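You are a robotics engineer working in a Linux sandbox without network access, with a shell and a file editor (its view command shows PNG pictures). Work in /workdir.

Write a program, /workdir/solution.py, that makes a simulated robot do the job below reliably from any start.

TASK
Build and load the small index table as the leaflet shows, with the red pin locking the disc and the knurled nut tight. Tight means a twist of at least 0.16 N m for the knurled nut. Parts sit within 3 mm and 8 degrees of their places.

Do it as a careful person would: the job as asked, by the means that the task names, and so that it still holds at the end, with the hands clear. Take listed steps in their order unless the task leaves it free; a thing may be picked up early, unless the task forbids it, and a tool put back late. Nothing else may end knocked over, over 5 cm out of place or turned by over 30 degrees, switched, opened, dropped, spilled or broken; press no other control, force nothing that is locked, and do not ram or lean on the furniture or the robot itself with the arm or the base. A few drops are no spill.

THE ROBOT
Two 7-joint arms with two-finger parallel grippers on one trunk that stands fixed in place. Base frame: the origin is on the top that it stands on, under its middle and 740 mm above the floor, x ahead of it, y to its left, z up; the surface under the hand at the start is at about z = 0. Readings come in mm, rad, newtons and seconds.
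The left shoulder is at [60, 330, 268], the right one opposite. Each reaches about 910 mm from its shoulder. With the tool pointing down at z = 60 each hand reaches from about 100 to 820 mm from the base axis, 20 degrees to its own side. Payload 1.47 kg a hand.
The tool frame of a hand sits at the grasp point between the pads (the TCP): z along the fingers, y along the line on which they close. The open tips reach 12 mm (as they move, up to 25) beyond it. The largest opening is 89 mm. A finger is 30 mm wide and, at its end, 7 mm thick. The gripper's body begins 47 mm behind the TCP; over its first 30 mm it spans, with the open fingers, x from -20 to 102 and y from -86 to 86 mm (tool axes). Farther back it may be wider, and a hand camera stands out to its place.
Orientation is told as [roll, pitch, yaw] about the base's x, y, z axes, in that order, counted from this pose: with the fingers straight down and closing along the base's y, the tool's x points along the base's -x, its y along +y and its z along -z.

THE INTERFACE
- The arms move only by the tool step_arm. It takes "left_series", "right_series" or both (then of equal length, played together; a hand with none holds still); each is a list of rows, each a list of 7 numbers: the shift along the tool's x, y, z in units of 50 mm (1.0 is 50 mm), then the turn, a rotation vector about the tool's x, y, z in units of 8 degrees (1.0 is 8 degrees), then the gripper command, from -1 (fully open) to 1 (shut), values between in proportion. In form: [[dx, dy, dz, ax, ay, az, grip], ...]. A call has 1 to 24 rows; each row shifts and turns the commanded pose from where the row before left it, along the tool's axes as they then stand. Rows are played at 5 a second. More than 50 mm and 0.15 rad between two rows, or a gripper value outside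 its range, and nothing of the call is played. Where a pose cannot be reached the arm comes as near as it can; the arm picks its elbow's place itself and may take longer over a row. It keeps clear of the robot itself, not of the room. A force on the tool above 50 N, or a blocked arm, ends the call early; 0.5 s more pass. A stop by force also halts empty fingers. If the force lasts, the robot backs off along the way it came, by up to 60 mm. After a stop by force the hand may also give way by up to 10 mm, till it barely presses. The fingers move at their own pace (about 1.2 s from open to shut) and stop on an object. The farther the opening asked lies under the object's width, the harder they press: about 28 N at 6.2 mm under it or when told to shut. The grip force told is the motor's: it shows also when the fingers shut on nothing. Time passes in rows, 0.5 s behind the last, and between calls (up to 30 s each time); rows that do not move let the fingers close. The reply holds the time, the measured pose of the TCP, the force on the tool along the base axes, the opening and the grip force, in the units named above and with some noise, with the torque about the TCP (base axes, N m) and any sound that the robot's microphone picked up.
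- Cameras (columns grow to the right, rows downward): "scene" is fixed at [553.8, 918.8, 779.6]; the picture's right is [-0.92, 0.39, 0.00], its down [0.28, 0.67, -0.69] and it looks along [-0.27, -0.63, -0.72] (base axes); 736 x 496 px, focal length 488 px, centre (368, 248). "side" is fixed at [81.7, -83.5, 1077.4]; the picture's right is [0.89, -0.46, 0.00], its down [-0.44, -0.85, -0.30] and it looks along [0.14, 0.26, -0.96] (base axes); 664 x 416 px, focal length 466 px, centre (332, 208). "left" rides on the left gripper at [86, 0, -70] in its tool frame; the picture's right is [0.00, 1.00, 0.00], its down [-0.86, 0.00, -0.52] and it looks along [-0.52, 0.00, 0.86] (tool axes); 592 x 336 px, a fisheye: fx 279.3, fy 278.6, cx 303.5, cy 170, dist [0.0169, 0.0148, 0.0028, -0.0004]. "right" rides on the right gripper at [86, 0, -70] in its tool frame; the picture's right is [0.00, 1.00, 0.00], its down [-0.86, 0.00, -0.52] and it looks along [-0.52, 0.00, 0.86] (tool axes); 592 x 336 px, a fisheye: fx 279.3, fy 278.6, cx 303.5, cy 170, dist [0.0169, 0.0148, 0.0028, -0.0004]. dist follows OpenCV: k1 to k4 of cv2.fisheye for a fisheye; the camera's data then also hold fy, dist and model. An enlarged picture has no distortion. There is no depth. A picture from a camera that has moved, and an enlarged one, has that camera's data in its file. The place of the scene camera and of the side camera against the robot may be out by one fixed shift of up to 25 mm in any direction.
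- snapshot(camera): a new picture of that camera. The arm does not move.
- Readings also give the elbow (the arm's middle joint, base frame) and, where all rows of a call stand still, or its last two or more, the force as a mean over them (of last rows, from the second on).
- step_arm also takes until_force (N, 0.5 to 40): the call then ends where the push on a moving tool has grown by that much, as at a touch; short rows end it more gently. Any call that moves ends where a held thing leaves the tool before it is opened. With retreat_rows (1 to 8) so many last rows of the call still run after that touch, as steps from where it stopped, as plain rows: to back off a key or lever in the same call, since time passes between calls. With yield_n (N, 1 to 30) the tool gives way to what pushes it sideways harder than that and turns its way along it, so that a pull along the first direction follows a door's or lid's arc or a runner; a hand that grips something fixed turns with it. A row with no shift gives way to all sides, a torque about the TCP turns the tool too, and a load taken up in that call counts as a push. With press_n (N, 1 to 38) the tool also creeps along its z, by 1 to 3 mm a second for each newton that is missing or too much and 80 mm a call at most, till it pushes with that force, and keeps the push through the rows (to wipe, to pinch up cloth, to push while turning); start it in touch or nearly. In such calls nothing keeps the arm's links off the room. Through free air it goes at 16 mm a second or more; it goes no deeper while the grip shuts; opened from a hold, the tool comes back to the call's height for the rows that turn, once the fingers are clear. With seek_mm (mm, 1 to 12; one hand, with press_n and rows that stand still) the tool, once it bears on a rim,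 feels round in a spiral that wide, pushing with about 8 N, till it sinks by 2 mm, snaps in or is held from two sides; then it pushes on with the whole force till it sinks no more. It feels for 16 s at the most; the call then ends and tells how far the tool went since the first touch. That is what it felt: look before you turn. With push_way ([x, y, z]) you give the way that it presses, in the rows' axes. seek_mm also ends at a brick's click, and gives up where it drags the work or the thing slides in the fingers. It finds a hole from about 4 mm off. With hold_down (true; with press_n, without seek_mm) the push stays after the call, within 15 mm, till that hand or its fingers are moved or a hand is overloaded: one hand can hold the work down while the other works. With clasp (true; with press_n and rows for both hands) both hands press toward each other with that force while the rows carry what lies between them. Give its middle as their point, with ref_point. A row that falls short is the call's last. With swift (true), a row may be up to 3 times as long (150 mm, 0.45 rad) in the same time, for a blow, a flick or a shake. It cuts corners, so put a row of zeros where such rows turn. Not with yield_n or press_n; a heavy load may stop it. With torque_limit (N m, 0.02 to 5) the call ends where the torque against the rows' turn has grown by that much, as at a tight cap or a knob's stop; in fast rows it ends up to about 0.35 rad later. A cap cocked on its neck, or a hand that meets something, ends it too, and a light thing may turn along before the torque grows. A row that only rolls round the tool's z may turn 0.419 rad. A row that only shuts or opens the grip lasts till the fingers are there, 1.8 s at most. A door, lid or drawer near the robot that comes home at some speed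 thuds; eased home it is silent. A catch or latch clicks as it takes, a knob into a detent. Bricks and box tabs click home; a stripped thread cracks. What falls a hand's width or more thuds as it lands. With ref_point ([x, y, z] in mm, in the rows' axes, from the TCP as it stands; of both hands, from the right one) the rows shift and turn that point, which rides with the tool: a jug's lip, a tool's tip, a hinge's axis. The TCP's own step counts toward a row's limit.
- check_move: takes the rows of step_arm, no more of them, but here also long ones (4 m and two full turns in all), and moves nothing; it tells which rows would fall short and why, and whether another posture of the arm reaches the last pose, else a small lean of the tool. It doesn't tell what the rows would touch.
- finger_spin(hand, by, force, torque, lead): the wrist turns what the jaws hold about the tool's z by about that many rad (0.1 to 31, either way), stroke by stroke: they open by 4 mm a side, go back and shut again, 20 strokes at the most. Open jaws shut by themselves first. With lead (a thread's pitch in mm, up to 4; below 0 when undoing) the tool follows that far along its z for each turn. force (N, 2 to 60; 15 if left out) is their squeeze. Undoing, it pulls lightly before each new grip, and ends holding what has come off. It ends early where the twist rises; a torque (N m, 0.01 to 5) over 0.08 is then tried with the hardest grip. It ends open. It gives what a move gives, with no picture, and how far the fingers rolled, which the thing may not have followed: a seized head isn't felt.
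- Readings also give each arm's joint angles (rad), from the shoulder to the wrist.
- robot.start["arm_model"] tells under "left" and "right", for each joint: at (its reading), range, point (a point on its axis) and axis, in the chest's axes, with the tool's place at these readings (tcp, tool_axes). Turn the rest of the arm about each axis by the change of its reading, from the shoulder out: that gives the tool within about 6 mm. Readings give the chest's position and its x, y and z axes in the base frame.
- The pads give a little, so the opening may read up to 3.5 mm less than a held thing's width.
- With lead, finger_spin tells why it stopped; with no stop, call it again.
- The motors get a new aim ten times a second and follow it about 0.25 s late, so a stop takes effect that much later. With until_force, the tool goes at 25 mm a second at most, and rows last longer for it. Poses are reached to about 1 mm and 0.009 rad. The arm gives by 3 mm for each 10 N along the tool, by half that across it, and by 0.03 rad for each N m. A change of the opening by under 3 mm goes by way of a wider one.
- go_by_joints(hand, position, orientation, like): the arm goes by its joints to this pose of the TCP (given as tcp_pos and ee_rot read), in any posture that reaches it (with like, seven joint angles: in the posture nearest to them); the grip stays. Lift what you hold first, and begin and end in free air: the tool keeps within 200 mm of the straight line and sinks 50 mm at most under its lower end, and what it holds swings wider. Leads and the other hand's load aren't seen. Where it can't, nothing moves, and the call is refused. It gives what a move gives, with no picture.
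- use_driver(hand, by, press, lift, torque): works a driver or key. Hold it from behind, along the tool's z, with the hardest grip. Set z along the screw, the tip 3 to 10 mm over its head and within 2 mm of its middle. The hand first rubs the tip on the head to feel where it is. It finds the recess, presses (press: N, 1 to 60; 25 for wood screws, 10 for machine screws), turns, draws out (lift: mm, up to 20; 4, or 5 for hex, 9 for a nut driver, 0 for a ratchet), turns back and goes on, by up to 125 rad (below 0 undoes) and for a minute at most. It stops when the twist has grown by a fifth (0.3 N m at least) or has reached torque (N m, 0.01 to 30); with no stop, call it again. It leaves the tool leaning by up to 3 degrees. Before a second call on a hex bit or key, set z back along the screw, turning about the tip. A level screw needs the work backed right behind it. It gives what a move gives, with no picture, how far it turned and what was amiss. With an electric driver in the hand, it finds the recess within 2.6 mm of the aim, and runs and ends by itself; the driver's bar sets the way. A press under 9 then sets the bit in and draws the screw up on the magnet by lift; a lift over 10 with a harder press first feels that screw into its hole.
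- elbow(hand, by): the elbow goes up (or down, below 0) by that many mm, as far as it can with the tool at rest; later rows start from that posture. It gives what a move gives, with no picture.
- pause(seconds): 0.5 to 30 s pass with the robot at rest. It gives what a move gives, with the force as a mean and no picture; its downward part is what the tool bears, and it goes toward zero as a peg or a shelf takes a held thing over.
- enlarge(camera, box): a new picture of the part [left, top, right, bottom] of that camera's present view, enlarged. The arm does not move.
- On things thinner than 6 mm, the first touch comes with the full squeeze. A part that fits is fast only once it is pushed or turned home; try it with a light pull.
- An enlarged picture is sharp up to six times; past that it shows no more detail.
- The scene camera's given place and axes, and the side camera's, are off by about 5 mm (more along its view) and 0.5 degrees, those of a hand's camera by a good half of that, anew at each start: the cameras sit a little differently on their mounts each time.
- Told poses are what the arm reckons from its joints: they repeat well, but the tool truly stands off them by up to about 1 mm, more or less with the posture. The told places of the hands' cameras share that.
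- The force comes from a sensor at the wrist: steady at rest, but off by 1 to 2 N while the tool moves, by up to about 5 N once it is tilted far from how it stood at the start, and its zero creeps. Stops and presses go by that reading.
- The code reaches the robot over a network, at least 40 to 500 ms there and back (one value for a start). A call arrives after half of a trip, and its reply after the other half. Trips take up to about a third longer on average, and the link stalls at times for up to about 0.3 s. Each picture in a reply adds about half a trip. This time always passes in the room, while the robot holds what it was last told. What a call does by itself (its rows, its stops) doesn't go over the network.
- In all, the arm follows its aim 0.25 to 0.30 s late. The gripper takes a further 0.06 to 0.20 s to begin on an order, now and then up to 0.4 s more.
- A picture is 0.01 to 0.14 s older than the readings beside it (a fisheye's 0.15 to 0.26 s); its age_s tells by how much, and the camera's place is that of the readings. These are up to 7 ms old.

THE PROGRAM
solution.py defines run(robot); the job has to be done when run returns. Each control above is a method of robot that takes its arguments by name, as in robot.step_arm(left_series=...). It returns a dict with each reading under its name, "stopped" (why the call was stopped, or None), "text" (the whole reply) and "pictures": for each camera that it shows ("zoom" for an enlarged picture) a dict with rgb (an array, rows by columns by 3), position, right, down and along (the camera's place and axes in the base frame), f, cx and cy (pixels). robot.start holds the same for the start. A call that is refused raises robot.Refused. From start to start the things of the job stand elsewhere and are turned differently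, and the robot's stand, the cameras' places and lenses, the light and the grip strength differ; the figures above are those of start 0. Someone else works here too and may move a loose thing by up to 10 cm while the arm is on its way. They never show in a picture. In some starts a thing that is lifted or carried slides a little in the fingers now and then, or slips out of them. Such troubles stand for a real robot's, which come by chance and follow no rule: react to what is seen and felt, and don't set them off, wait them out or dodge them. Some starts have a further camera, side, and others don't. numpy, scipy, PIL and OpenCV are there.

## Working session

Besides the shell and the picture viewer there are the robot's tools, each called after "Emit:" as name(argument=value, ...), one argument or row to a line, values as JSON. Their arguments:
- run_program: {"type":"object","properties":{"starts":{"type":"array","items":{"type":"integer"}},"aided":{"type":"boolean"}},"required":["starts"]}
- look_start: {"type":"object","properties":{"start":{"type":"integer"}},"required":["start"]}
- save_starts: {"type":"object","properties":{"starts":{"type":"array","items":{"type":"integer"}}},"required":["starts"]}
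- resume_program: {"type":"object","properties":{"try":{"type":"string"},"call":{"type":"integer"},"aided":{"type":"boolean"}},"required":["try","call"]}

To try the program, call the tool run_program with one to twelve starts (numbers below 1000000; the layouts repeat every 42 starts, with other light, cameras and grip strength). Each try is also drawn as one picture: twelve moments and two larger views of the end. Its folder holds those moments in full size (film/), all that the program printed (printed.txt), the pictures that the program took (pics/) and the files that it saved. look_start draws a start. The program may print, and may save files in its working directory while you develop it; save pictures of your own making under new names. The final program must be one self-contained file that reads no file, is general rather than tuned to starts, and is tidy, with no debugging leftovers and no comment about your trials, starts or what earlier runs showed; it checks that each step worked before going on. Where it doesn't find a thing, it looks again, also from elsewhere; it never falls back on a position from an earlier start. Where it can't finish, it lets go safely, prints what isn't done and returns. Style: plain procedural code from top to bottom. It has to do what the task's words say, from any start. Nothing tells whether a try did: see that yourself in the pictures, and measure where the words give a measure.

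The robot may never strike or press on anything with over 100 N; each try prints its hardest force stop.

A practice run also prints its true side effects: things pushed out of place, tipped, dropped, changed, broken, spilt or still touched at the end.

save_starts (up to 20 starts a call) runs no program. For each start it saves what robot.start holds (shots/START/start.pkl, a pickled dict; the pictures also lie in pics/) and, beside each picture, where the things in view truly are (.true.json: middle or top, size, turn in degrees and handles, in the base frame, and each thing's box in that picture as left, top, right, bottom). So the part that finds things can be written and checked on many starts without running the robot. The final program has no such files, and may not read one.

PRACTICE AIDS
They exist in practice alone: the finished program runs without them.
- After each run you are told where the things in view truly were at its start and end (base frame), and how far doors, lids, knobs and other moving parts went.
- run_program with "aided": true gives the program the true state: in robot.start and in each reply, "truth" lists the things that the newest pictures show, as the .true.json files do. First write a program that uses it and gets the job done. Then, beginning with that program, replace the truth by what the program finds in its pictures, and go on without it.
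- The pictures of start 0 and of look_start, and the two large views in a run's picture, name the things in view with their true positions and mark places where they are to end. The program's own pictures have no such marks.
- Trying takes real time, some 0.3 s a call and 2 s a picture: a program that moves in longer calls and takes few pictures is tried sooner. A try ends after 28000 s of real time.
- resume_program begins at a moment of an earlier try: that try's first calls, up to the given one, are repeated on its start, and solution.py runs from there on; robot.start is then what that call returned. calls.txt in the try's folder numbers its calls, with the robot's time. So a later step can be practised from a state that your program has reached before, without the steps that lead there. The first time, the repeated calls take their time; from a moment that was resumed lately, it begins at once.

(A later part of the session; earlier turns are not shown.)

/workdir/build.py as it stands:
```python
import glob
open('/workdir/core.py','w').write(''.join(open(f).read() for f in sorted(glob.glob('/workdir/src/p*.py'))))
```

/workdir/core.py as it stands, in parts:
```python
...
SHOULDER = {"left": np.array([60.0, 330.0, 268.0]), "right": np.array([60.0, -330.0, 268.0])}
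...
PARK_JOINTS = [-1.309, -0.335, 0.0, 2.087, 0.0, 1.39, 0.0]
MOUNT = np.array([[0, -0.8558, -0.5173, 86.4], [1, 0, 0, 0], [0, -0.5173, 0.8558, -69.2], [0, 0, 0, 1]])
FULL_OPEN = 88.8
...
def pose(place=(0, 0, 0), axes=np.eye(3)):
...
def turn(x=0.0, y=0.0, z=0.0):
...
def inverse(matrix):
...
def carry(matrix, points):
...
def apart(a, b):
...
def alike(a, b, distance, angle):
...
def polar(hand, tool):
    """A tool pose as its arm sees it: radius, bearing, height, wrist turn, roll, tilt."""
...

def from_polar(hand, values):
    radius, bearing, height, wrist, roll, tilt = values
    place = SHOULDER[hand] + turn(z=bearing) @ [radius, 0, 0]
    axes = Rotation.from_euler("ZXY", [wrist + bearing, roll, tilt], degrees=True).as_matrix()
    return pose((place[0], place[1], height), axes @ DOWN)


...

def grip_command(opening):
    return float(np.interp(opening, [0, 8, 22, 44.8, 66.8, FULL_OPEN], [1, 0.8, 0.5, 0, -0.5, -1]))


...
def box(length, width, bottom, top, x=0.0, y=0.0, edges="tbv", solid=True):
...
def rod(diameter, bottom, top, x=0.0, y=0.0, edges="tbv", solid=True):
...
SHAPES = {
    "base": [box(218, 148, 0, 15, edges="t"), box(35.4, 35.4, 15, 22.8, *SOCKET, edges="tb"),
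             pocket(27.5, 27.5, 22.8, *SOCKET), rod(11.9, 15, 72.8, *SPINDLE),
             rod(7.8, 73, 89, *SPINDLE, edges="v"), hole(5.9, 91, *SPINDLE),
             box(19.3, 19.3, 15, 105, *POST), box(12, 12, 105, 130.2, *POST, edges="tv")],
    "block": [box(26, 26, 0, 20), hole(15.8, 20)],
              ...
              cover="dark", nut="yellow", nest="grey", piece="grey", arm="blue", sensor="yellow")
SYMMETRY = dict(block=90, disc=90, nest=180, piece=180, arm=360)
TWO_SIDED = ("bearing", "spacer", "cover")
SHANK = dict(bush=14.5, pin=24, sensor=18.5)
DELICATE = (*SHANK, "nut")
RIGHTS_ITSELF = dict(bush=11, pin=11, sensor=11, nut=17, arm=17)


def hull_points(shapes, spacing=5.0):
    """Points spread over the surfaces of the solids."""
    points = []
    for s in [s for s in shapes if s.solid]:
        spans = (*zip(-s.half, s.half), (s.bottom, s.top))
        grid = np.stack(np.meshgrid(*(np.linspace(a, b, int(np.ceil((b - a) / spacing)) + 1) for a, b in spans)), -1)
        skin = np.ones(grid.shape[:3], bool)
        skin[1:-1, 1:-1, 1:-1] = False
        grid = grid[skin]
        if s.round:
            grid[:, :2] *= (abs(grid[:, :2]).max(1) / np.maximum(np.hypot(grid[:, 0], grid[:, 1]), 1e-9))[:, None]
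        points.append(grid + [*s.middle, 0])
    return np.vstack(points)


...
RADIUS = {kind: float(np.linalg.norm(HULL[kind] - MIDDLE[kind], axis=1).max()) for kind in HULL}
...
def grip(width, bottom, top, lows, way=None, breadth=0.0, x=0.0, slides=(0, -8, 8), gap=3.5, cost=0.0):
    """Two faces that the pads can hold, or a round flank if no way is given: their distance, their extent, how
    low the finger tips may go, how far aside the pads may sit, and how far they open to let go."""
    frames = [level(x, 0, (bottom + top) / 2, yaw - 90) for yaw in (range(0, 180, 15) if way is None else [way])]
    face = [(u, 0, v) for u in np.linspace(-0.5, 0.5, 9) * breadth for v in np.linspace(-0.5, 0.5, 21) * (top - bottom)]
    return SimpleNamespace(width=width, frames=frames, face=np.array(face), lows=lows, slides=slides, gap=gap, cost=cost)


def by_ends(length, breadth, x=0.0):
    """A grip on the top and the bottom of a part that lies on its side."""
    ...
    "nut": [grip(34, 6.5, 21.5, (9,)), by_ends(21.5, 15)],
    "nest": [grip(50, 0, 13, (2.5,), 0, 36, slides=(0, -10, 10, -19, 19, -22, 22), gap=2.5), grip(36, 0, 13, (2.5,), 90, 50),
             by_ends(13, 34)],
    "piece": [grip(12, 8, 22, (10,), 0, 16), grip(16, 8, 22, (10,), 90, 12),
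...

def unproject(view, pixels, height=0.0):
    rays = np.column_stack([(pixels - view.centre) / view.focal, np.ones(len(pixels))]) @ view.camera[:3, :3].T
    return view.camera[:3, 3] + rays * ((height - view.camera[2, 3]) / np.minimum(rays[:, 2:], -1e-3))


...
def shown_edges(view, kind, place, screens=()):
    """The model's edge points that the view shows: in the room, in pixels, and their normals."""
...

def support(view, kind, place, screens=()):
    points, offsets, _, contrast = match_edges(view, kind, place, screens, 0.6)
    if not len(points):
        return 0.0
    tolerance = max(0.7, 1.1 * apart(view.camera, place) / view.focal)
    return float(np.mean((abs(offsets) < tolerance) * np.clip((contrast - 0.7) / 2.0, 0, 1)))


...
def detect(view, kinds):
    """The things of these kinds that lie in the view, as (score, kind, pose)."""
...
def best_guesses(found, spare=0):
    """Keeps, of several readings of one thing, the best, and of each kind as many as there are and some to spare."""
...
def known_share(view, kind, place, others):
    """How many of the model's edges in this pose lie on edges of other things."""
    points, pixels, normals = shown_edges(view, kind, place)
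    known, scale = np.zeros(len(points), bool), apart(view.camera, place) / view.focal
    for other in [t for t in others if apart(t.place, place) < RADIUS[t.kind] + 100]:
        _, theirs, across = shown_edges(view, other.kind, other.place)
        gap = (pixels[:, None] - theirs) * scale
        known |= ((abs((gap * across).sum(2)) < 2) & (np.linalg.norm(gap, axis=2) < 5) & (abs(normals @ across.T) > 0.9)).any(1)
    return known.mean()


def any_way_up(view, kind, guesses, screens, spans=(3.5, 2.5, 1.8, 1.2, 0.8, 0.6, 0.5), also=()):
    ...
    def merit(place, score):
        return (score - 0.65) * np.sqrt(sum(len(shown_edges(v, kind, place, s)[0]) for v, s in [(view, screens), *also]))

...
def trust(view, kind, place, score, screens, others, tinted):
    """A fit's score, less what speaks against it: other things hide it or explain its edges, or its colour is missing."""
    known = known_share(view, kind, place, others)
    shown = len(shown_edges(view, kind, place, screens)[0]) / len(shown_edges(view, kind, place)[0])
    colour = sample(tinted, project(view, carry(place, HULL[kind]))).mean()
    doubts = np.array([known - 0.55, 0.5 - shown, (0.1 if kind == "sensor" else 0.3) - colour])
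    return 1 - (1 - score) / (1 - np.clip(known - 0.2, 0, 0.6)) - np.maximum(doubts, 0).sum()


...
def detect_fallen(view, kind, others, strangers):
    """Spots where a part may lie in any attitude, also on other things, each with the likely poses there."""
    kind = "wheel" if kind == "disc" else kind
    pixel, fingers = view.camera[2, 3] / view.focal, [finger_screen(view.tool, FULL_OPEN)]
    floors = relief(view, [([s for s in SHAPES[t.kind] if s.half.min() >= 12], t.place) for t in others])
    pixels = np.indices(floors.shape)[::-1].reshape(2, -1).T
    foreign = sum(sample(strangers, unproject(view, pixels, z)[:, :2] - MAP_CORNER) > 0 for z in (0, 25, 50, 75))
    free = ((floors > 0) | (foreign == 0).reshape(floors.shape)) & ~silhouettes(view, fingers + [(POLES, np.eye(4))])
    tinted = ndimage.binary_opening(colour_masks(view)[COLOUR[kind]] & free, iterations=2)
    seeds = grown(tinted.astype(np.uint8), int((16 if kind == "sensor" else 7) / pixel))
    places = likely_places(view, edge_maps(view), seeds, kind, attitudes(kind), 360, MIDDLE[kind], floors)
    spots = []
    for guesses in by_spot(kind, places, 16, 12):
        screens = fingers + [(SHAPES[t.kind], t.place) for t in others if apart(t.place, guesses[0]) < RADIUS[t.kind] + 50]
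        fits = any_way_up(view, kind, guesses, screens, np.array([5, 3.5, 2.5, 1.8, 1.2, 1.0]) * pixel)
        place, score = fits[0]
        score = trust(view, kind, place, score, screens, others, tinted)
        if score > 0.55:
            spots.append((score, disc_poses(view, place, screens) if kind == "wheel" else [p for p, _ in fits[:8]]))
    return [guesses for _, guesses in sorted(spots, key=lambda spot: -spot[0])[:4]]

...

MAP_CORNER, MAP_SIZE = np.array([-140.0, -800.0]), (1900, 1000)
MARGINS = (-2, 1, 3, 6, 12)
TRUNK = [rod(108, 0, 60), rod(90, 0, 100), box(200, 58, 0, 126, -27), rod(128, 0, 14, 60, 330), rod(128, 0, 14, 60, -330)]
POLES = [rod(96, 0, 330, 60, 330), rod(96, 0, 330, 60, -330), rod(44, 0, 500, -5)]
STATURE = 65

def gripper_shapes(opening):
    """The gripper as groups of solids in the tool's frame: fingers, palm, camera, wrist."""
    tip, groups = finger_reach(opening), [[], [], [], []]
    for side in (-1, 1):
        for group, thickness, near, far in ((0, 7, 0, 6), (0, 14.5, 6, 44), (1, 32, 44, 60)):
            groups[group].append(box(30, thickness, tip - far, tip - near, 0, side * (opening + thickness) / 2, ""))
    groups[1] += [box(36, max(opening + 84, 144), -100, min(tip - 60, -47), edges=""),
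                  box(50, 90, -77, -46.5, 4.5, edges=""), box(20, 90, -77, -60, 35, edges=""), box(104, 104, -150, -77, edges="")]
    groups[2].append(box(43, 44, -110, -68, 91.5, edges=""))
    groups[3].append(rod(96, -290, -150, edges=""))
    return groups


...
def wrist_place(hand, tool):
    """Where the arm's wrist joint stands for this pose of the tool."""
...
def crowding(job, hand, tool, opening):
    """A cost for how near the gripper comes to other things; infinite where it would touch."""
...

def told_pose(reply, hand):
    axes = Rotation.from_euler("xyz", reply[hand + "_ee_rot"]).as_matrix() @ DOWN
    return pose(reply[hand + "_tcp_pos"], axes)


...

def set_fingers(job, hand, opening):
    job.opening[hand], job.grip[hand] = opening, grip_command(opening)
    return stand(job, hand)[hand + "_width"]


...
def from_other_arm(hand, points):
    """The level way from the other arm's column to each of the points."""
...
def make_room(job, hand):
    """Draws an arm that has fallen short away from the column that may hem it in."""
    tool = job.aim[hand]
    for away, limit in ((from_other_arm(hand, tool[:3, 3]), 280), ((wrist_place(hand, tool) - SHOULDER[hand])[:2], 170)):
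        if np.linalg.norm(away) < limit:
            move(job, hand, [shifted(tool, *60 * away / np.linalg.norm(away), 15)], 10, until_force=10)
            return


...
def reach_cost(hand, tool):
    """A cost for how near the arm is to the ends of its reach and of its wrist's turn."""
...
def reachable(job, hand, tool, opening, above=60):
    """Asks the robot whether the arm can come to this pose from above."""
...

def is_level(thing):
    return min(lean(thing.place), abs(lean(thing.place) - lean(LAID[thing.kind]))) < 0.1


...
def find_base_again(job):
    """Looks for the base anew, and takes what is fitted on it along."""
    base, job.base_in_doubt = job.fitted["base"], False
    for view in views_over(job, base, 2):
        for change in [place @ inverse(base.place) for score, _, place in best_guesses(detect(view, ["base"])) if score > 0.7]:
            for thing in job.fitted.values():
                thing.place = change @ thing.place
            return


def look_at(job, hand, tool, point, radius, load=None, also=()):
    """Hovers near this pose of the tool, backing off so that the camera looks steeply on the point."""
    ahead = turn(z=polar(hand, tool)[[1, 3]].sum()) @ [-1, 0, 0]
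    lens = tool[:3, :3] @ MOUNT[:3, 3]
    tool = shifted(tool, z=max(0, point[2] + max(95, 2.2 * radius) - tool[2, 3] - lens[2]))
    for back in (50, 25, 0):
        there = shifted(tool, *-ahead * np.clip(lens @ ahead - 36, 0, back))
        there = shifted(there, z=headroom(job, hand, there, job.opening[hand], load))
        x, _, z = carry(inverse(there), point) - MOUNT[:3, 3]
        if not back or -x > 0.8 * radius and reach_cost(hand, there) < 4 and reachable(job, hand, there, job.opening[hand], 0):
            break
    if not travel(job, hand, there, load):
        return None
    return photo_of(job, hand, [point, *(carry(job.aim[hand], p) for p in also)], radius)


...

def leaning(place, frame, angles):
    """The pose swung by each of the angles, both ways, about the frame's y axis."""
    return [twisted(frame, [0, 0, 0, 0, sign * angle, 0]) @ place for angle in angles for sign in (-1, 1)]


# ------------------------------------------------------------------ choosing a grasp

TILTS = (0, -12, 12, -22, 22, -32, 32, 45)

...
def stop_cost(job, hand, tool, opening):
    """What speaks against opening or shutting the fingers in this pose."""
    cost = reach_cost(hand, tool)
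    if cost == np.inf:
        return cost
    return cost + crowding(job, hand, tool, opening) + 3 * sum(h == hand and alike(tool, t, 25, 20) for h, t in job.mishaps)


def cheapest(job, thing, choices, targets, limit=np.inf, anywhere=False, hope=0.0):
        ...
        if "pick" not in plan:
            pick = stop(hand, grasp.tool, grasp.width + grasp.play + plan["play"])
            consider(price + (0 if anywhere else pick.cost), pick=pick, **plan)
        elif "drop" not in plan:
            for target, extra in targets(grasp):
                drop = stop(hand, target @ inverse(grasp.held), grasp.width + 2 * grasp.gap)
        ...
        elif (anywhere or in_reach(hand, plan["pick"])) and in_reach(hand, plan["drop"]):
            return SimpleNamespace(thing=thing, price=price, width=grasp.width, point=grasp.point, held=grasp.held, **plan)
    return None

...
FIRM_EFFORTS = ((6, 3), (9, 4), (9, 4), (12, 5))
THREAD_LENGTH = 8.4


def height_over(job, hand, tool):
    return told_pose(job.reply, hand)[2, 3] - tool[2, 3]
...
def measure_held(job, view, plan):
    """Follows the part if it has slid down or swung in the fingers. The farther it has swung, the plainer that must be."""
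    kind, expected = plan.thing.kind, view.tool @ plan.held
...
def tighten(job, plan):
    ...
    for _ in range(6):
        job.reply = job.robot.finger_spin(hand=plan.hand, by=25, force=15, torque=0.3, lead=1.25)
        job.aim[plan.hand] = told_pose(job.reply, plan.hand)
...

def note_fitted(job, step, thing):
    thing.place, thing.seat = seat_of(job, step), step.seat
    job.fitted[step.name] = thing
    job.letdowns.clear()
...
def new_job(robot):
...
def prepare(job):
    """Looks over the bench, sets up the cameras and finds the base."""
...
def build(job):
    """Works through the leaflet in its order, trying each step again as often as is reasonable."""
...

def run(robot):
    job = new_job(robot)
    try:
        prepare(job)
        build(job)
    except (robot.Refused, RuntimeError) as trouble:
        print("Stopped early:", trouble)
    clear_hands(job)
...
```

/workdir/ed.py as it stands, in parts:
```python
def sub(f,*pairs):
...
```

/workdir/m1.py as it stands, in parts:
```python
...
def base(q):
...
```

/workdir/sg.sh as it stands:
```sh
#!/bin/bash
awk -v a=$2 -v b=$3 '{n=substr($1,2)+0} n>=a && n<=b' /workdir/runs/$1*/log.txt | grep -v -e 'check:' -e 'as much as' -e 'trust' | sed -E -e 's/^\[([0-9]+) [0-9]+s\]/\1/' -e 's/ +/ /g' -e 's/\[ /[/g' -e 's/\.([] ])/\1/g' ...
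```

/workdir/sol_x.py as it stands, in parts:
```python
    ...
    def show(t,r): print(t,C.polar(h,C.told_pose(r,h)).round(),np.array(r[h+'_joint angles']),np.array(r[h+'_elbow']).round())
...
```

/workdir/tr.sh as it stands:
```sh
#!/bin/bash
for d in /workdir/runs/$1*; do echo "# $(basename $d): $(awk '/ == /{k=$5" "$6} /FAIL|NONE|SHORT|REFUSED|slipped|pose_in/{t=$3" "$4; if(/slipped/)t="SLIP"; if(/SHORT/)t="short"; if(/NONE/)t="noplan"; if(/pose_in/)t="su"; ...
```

```bash
cd /workdir && cat > e.py <<'E'
from ed import *
import re,glob
def anysub(*pairs):
    for a,b in zip(pairs[::2],pairs[1::2]):
        fs=[f for f in glob.glob('src/p*.py') if a in open(f).read()];assert len(fs)==1,(a,fs);sub(fs[0],a,b)
anysub(
'''    return SimpleNamespace(width=width, frames=frames, face=np.array(face), lows=lows, slides=slides, gap=gap, cost=cost)''',
'''    return SimpleNamespace(width=width, frames=frames, face=np.array(face), lows=lows, slides=slides, gap=gap,
                           cost=cost)''',
'''gap=2.5), grip(36, 0, 13, (2.5,), 90, 50),
             by_ends(13, 34)],''','''gap=2.5),
             grip(36, 0, 13, (2.5,), 90, 50), by_ends(13, 34)],''',
'''        known |= ((abs((gap * across).sum(2)) < 2) & (np.linalg.norm(gap, axis=2) < 5) & (abs(normals @ across.T) > 0.9)).any(1)''',
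'''        close = (abs((gap * across).sum(2)) < 2) & (np.linalg.norm(gap, axis=2) < 5)
        known |= (close & (abs(normals @ across.T) > 0.9)).any(1)''',
'''        return (score - 0.65) * np.sqrt(sum(len(shown_edges(v, kind, place, s)[0]) for v, s in [(view, screens), *also]))''',
'''        count = sum(len(shown_edges(v, kind, place, s)[0]) for v, s in [(view, screens), *also])
        return (score - 0.65) * np.sqrt(count)''',
'''"""A fit's score, less what speaks against it: other things hide it or explain its edges, or its colour is missing."""''',
'''"""A fit's score, less what speaks against it: other things hide it or explain its edges, or its colour lacks."""''',
'''        screens = fingers + [(SHAPES[t.kind], t.place) for t in others if apart(t.place, guesses[0]) < RADIUS[t.kind] + 50]''',
'''        near = [t for t in others if apart(t.place, guesses[0]) < RADIUS[t.kind] + 50]
        screens = fingers + [(SHAPES[t.kind], t.place) for t in near]''',
'''TRUNK = [rod(108, 0, 60), rod(90, 0, 100), box(200, 58, 0, 126, -27), rod(128, 0, 14, 60, 330), rod(128, 0, 14, 60, -330)]
POLES''','''# The robot's own feet, and its columns, which the gripper cannot pass over.
TRUNK = [rod(108, 0, 60), rod(90, 0, 100), box(200, 58, 0, 126, -27),
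         rod(128, 0, 14, 60, 330), rod(128, 0, 14, 60, -330)]
POLES''',
'''STATURE = 65''','''STATURE = 65  # the height that is assumed for anything unknown on the bench''',
'''MAP_CORNER, MAP_SIZE =''','''# The height maps have a cell for each square millimetre.
MAP_CORNER, MAP_SIZE =''',
'''                  box(50, 90, -77, -46.5, 4.5, edges=""), box(20, 90, -77, -60, 35, edges=""), box(104, 104, -150, -77, edges="")]''',
'''                  box(50, 90, -77, -46.5, 4.5, edges=""), box(20, 90, -77, -60, 35, edges=""),
                  box(104, 104, -150, -77, edges="")]''',
'''    for away, limit in ((from_other_arm(hand, tool[:3, 3]), 280), ((wrist_place(hand, tool) - SHOULDER[hand])[:2], 170)):''',
'''    from_own_arm = (wrist_place(hand, tool) - SHOULDER[hand])[:2]
    for away, limit in ((from_other_arm(hand, tool[:3, 3]), 280), (from_own_arm, 170)):''',
'''        for change in [place @ inverse(base.place) for score, _, place in best_guesses(detect(view, ["base"])) if score > 0.7]:
            for thing in job.fitted.values():''','''        places = [place for score, _, place in best_guesses(detect(view, ["base"])) if score > 0.7]
        if places:
            change = places[0] @ inverse(base.place)
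            for thing in job.fitted.values():''',
'''        x, _, z = carry(inverse(there), point) - MOUNT[:3, 3]
        if not back or -x > 0.8 * radius and reach_cost(hand, there) < 4 and reachable(job, hand, there, job.opening[hand], 0):
            break''','''        in_sight = MOUNT[0, 3] - carry(inverse(there), point)[0] > 0.8 * radius
        if back and in_sight and reach_cost(hand, there) < 4 and reachable(job, hand, there, job.opening[hand], 0):
            break''',
'''    return cost + crowding(job, hand, tool, opening) + 3 * sum(h == hand and alike(tool, t, 25, 20) for h, t in job.mishaps)''',
'''    mishaps = sum(h == hand and alike(tool, t, 25, 20) for h, t in job.mishaps)
    return cost + crowding(job, hand, tool, opening) + 3 * mishaps''',
'''            return SimpleNamespace(thing=thing, price=price, width=grasp.width, point=grasp.point, held=grasp.held, **plan)''',
'''            return SimpleNamespace(thing=thing, price=price, width=grasp.width, point=grasp.point, held=grasp.held,
                                   **plan)''',
'''"""Follows the part if it has slid down or swung in the fingers. The farther it has swung, the plainer that must be."""''',
'''"""Follows the part if it has slid or swung in the fingers. The wider the swing, the plainer it has to show."""''',
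'''



def leaning(''','''


def leaning(''',
'''def from_polar(hand, values):
''','''def from_polar(hand, values):
    """The tool pose that polar() tells in these values."""
''',
'''def support(view, kind, place, screens=()):
''','''def support(view, kind, place, screens=()):
    """The share of the model's edges that the picture bears out."""
''',
'''def note_fitted(job, step, thing):
''','''def note_fitted(job, step, thing):
    """Ticks the step off and books the part at its seat."""
''',
'''def run(robot):
    job = new_job(robot)
    try:
        prepare(job)
        build(job)
    except (robot.Refused, RuntimeError) as trouble:''','''def run(robot):
    """Does the job, takes the hands away and tells what is left undone."""
    job = new_job(robot)
    try:
        prepare(job)
        build(job)
    except (robot.Refused, RuntimeError, ValueError, ArithmeticError, LookupError) as trouble:''',
'''SYMMETRY = dict(''','''# The turn after which a part fits its seat again; a part that is not listed fits at any turn.
SYMMETRY = dict(''',
'''SHANK = dict(''','''# How deep a part sinks into a hole before its head bears.
SHANK = dict(''',
'''RIGHTS_ITSELF = dict(''','''# The lean from which a part still comes to stand when it is let go; 25 degrees for the others.
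RIGHTS_ITSELF = dict(''',
''']


LAID =''',''']

LAID =''',
'''MOUNT = np.array(''','''# A hand's camera in the frame of its tool.
MOUNT = np.array(''',
'''THREAD_LENGTH = 8.4''','''# How far the nut stands over its seat when it meets the thread, and the twist in N m that it is tightened to.
THREAD_LENGTH, NUT_TORQUE = 8.4, 0.3''','torque=0.3,','torque=NUT_TORQUE,',
'''TILTS = (''','''# The leans of the tool that are tried at each grasp.
TILTS = (''',
)
s=open('src/p3b_find.py').read().rstrip('\n')+'\n\n\n';open('src/p3b_find.py','w').write(s)
s=open('src/p3c_room.py').read().lstrip('\n');open('src/p3c_room.py','w').write(s)
docs={
'pose':None,'told_pose':"The tool's pose as the reply gives it.",'blend':"The pose this share of the way from a to b.",
'hole':None,'hull_points':None,'twisted':"The shift and turn of a step, made in the frame, as a change of poses in the room.",
'project':"The pixels at which the view shows the points.",'unproject':"The points at this height that the pixels show.",
'stamp':"Enters the solids in a height map.",'grown':"The image widened by the radius, or narrowed where that is negative.",
'silhouettes':"The pixels that the solids cover, with a border.",'finger_screen':"The fingers as solids that may hide things from the camera.",
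'park':"Brings the arm to its side, high over the bench; True once it is there.",'holds':"Whether the opening of the fingers is that of the planned grip.",
'load_of':"Points on the held part, in the tool's frame.",'let_go':"Opens the fingers and draws them off upward.",
'is_home':"Whether the part lies in the target's place, level and as deep as it should.",'seat_of':"The step's seat in the room, going by where the part that carries it stands.",
'new_job':"All that the program knows and keeps track of.",'is_level':"Whether the thing stands upright or lies the way it was laid out.",
'around':"The pose and rings of further guesses round it.",'set_fingers':"Brings the fingers to this opening; gives the one that they reach.",
'height_over':"How high the tool stands over this pose.",'middle':"The middle of a part in this pose.",
'grip_command':"The gripper command for an opening.",'carry':"The points, moved by the pose.",'level':"An upright pose.",'heading':"The direction of a vector as seen from above.",
'shifted':"The pose, shifted along the room's axes.",'turn':"The axes after a turn by this rotation vector.",'alike':"Whether two poses differ by less than this distance and angle.",
}
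for f in glob.glob('src/p*.py'):
    s=open(f).read()
    for k,d in docs.items():
        if d: s=re.sub(r'(^def '+k+r'\([^\n]*\):\n)(?!    """)',lambda m:m[1]+'    """'+d+'"""\n',s,flags=re.M)
    open(f,'w').write(s)
E
python3 e.py && python3 build.py && python3 lint.py; wc -l core.py; python3 -c "import core"; sed -n 1,30p core.py
```

```text
unused run
map_strangers unused {'total'}
blank 19 # --------------------------------------
no doc: []
1892 core.py
"""Builds and loads the small index table.

The hand cameras find the parts and their seats by fitting simple solid models to
the edges in the pictures. Each part is then gripped, measured in the fingers,
lowered onto its seat under a force guard and checked there.
Lengths are in mm and angles in degrees; a pose is a 4 x 4 matrix.
"""
import collections
import functools
import heapq
import itertools
from types import SimpleNamespace

import cv2
import numpy as np
from scipy import ndimage
from scipy.spatial.transform import Rotation

# ------------------------------------------------------------------ the robot

HANDS = ("left", "right")
SHOULDER = {"left": np.array([60.0, 330.0, 268.0]), "right": np.array([60.0, -330.0, 268.0])}
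SIDE = {"left": 1, "right": -1}
DOWN = np.diag([-1.0, 1.0, -1.0])
PARK_JOINTS = [-1.309, -0.335, 0.0, 2.087, 0.0, 1.39, 0.0]
# A hand's camera in the frame of its tool.
MOUNT = np.array([[0, -0.8558, -0.5173, 86.4], [1, 0, 0, 0], [0, -0.5173, 0.8558, -69.2], [0, 0, 0, 1]])
FULL_OPEN = 88.8
```

```bash
cd /workdir && python3 - <<'E'
from ed import *
sub('src/p7_act.py','except (robot.Refused, RuntimeError, ValueError, ArithmeticError, LookupError) as trouble:','except Exception as trouble:')
E
python3 build.py; cat sol_drops.py; cp sol_drops.py solution.py
```

```text
import sys,os
sys.path.insert(0,'/workdir')
import devrun
def run(robot):
    s=int(os.getcwd().split('start')[-1])
    devrun.main(robot,drops=[['block','bearing','bush','spacer','disc','pin','arm','sensor'],['spacer','pin','cover','nut','nest','piece','sensor'],['bush','nut','nest','piece','arm','sensor']][s%3])
```

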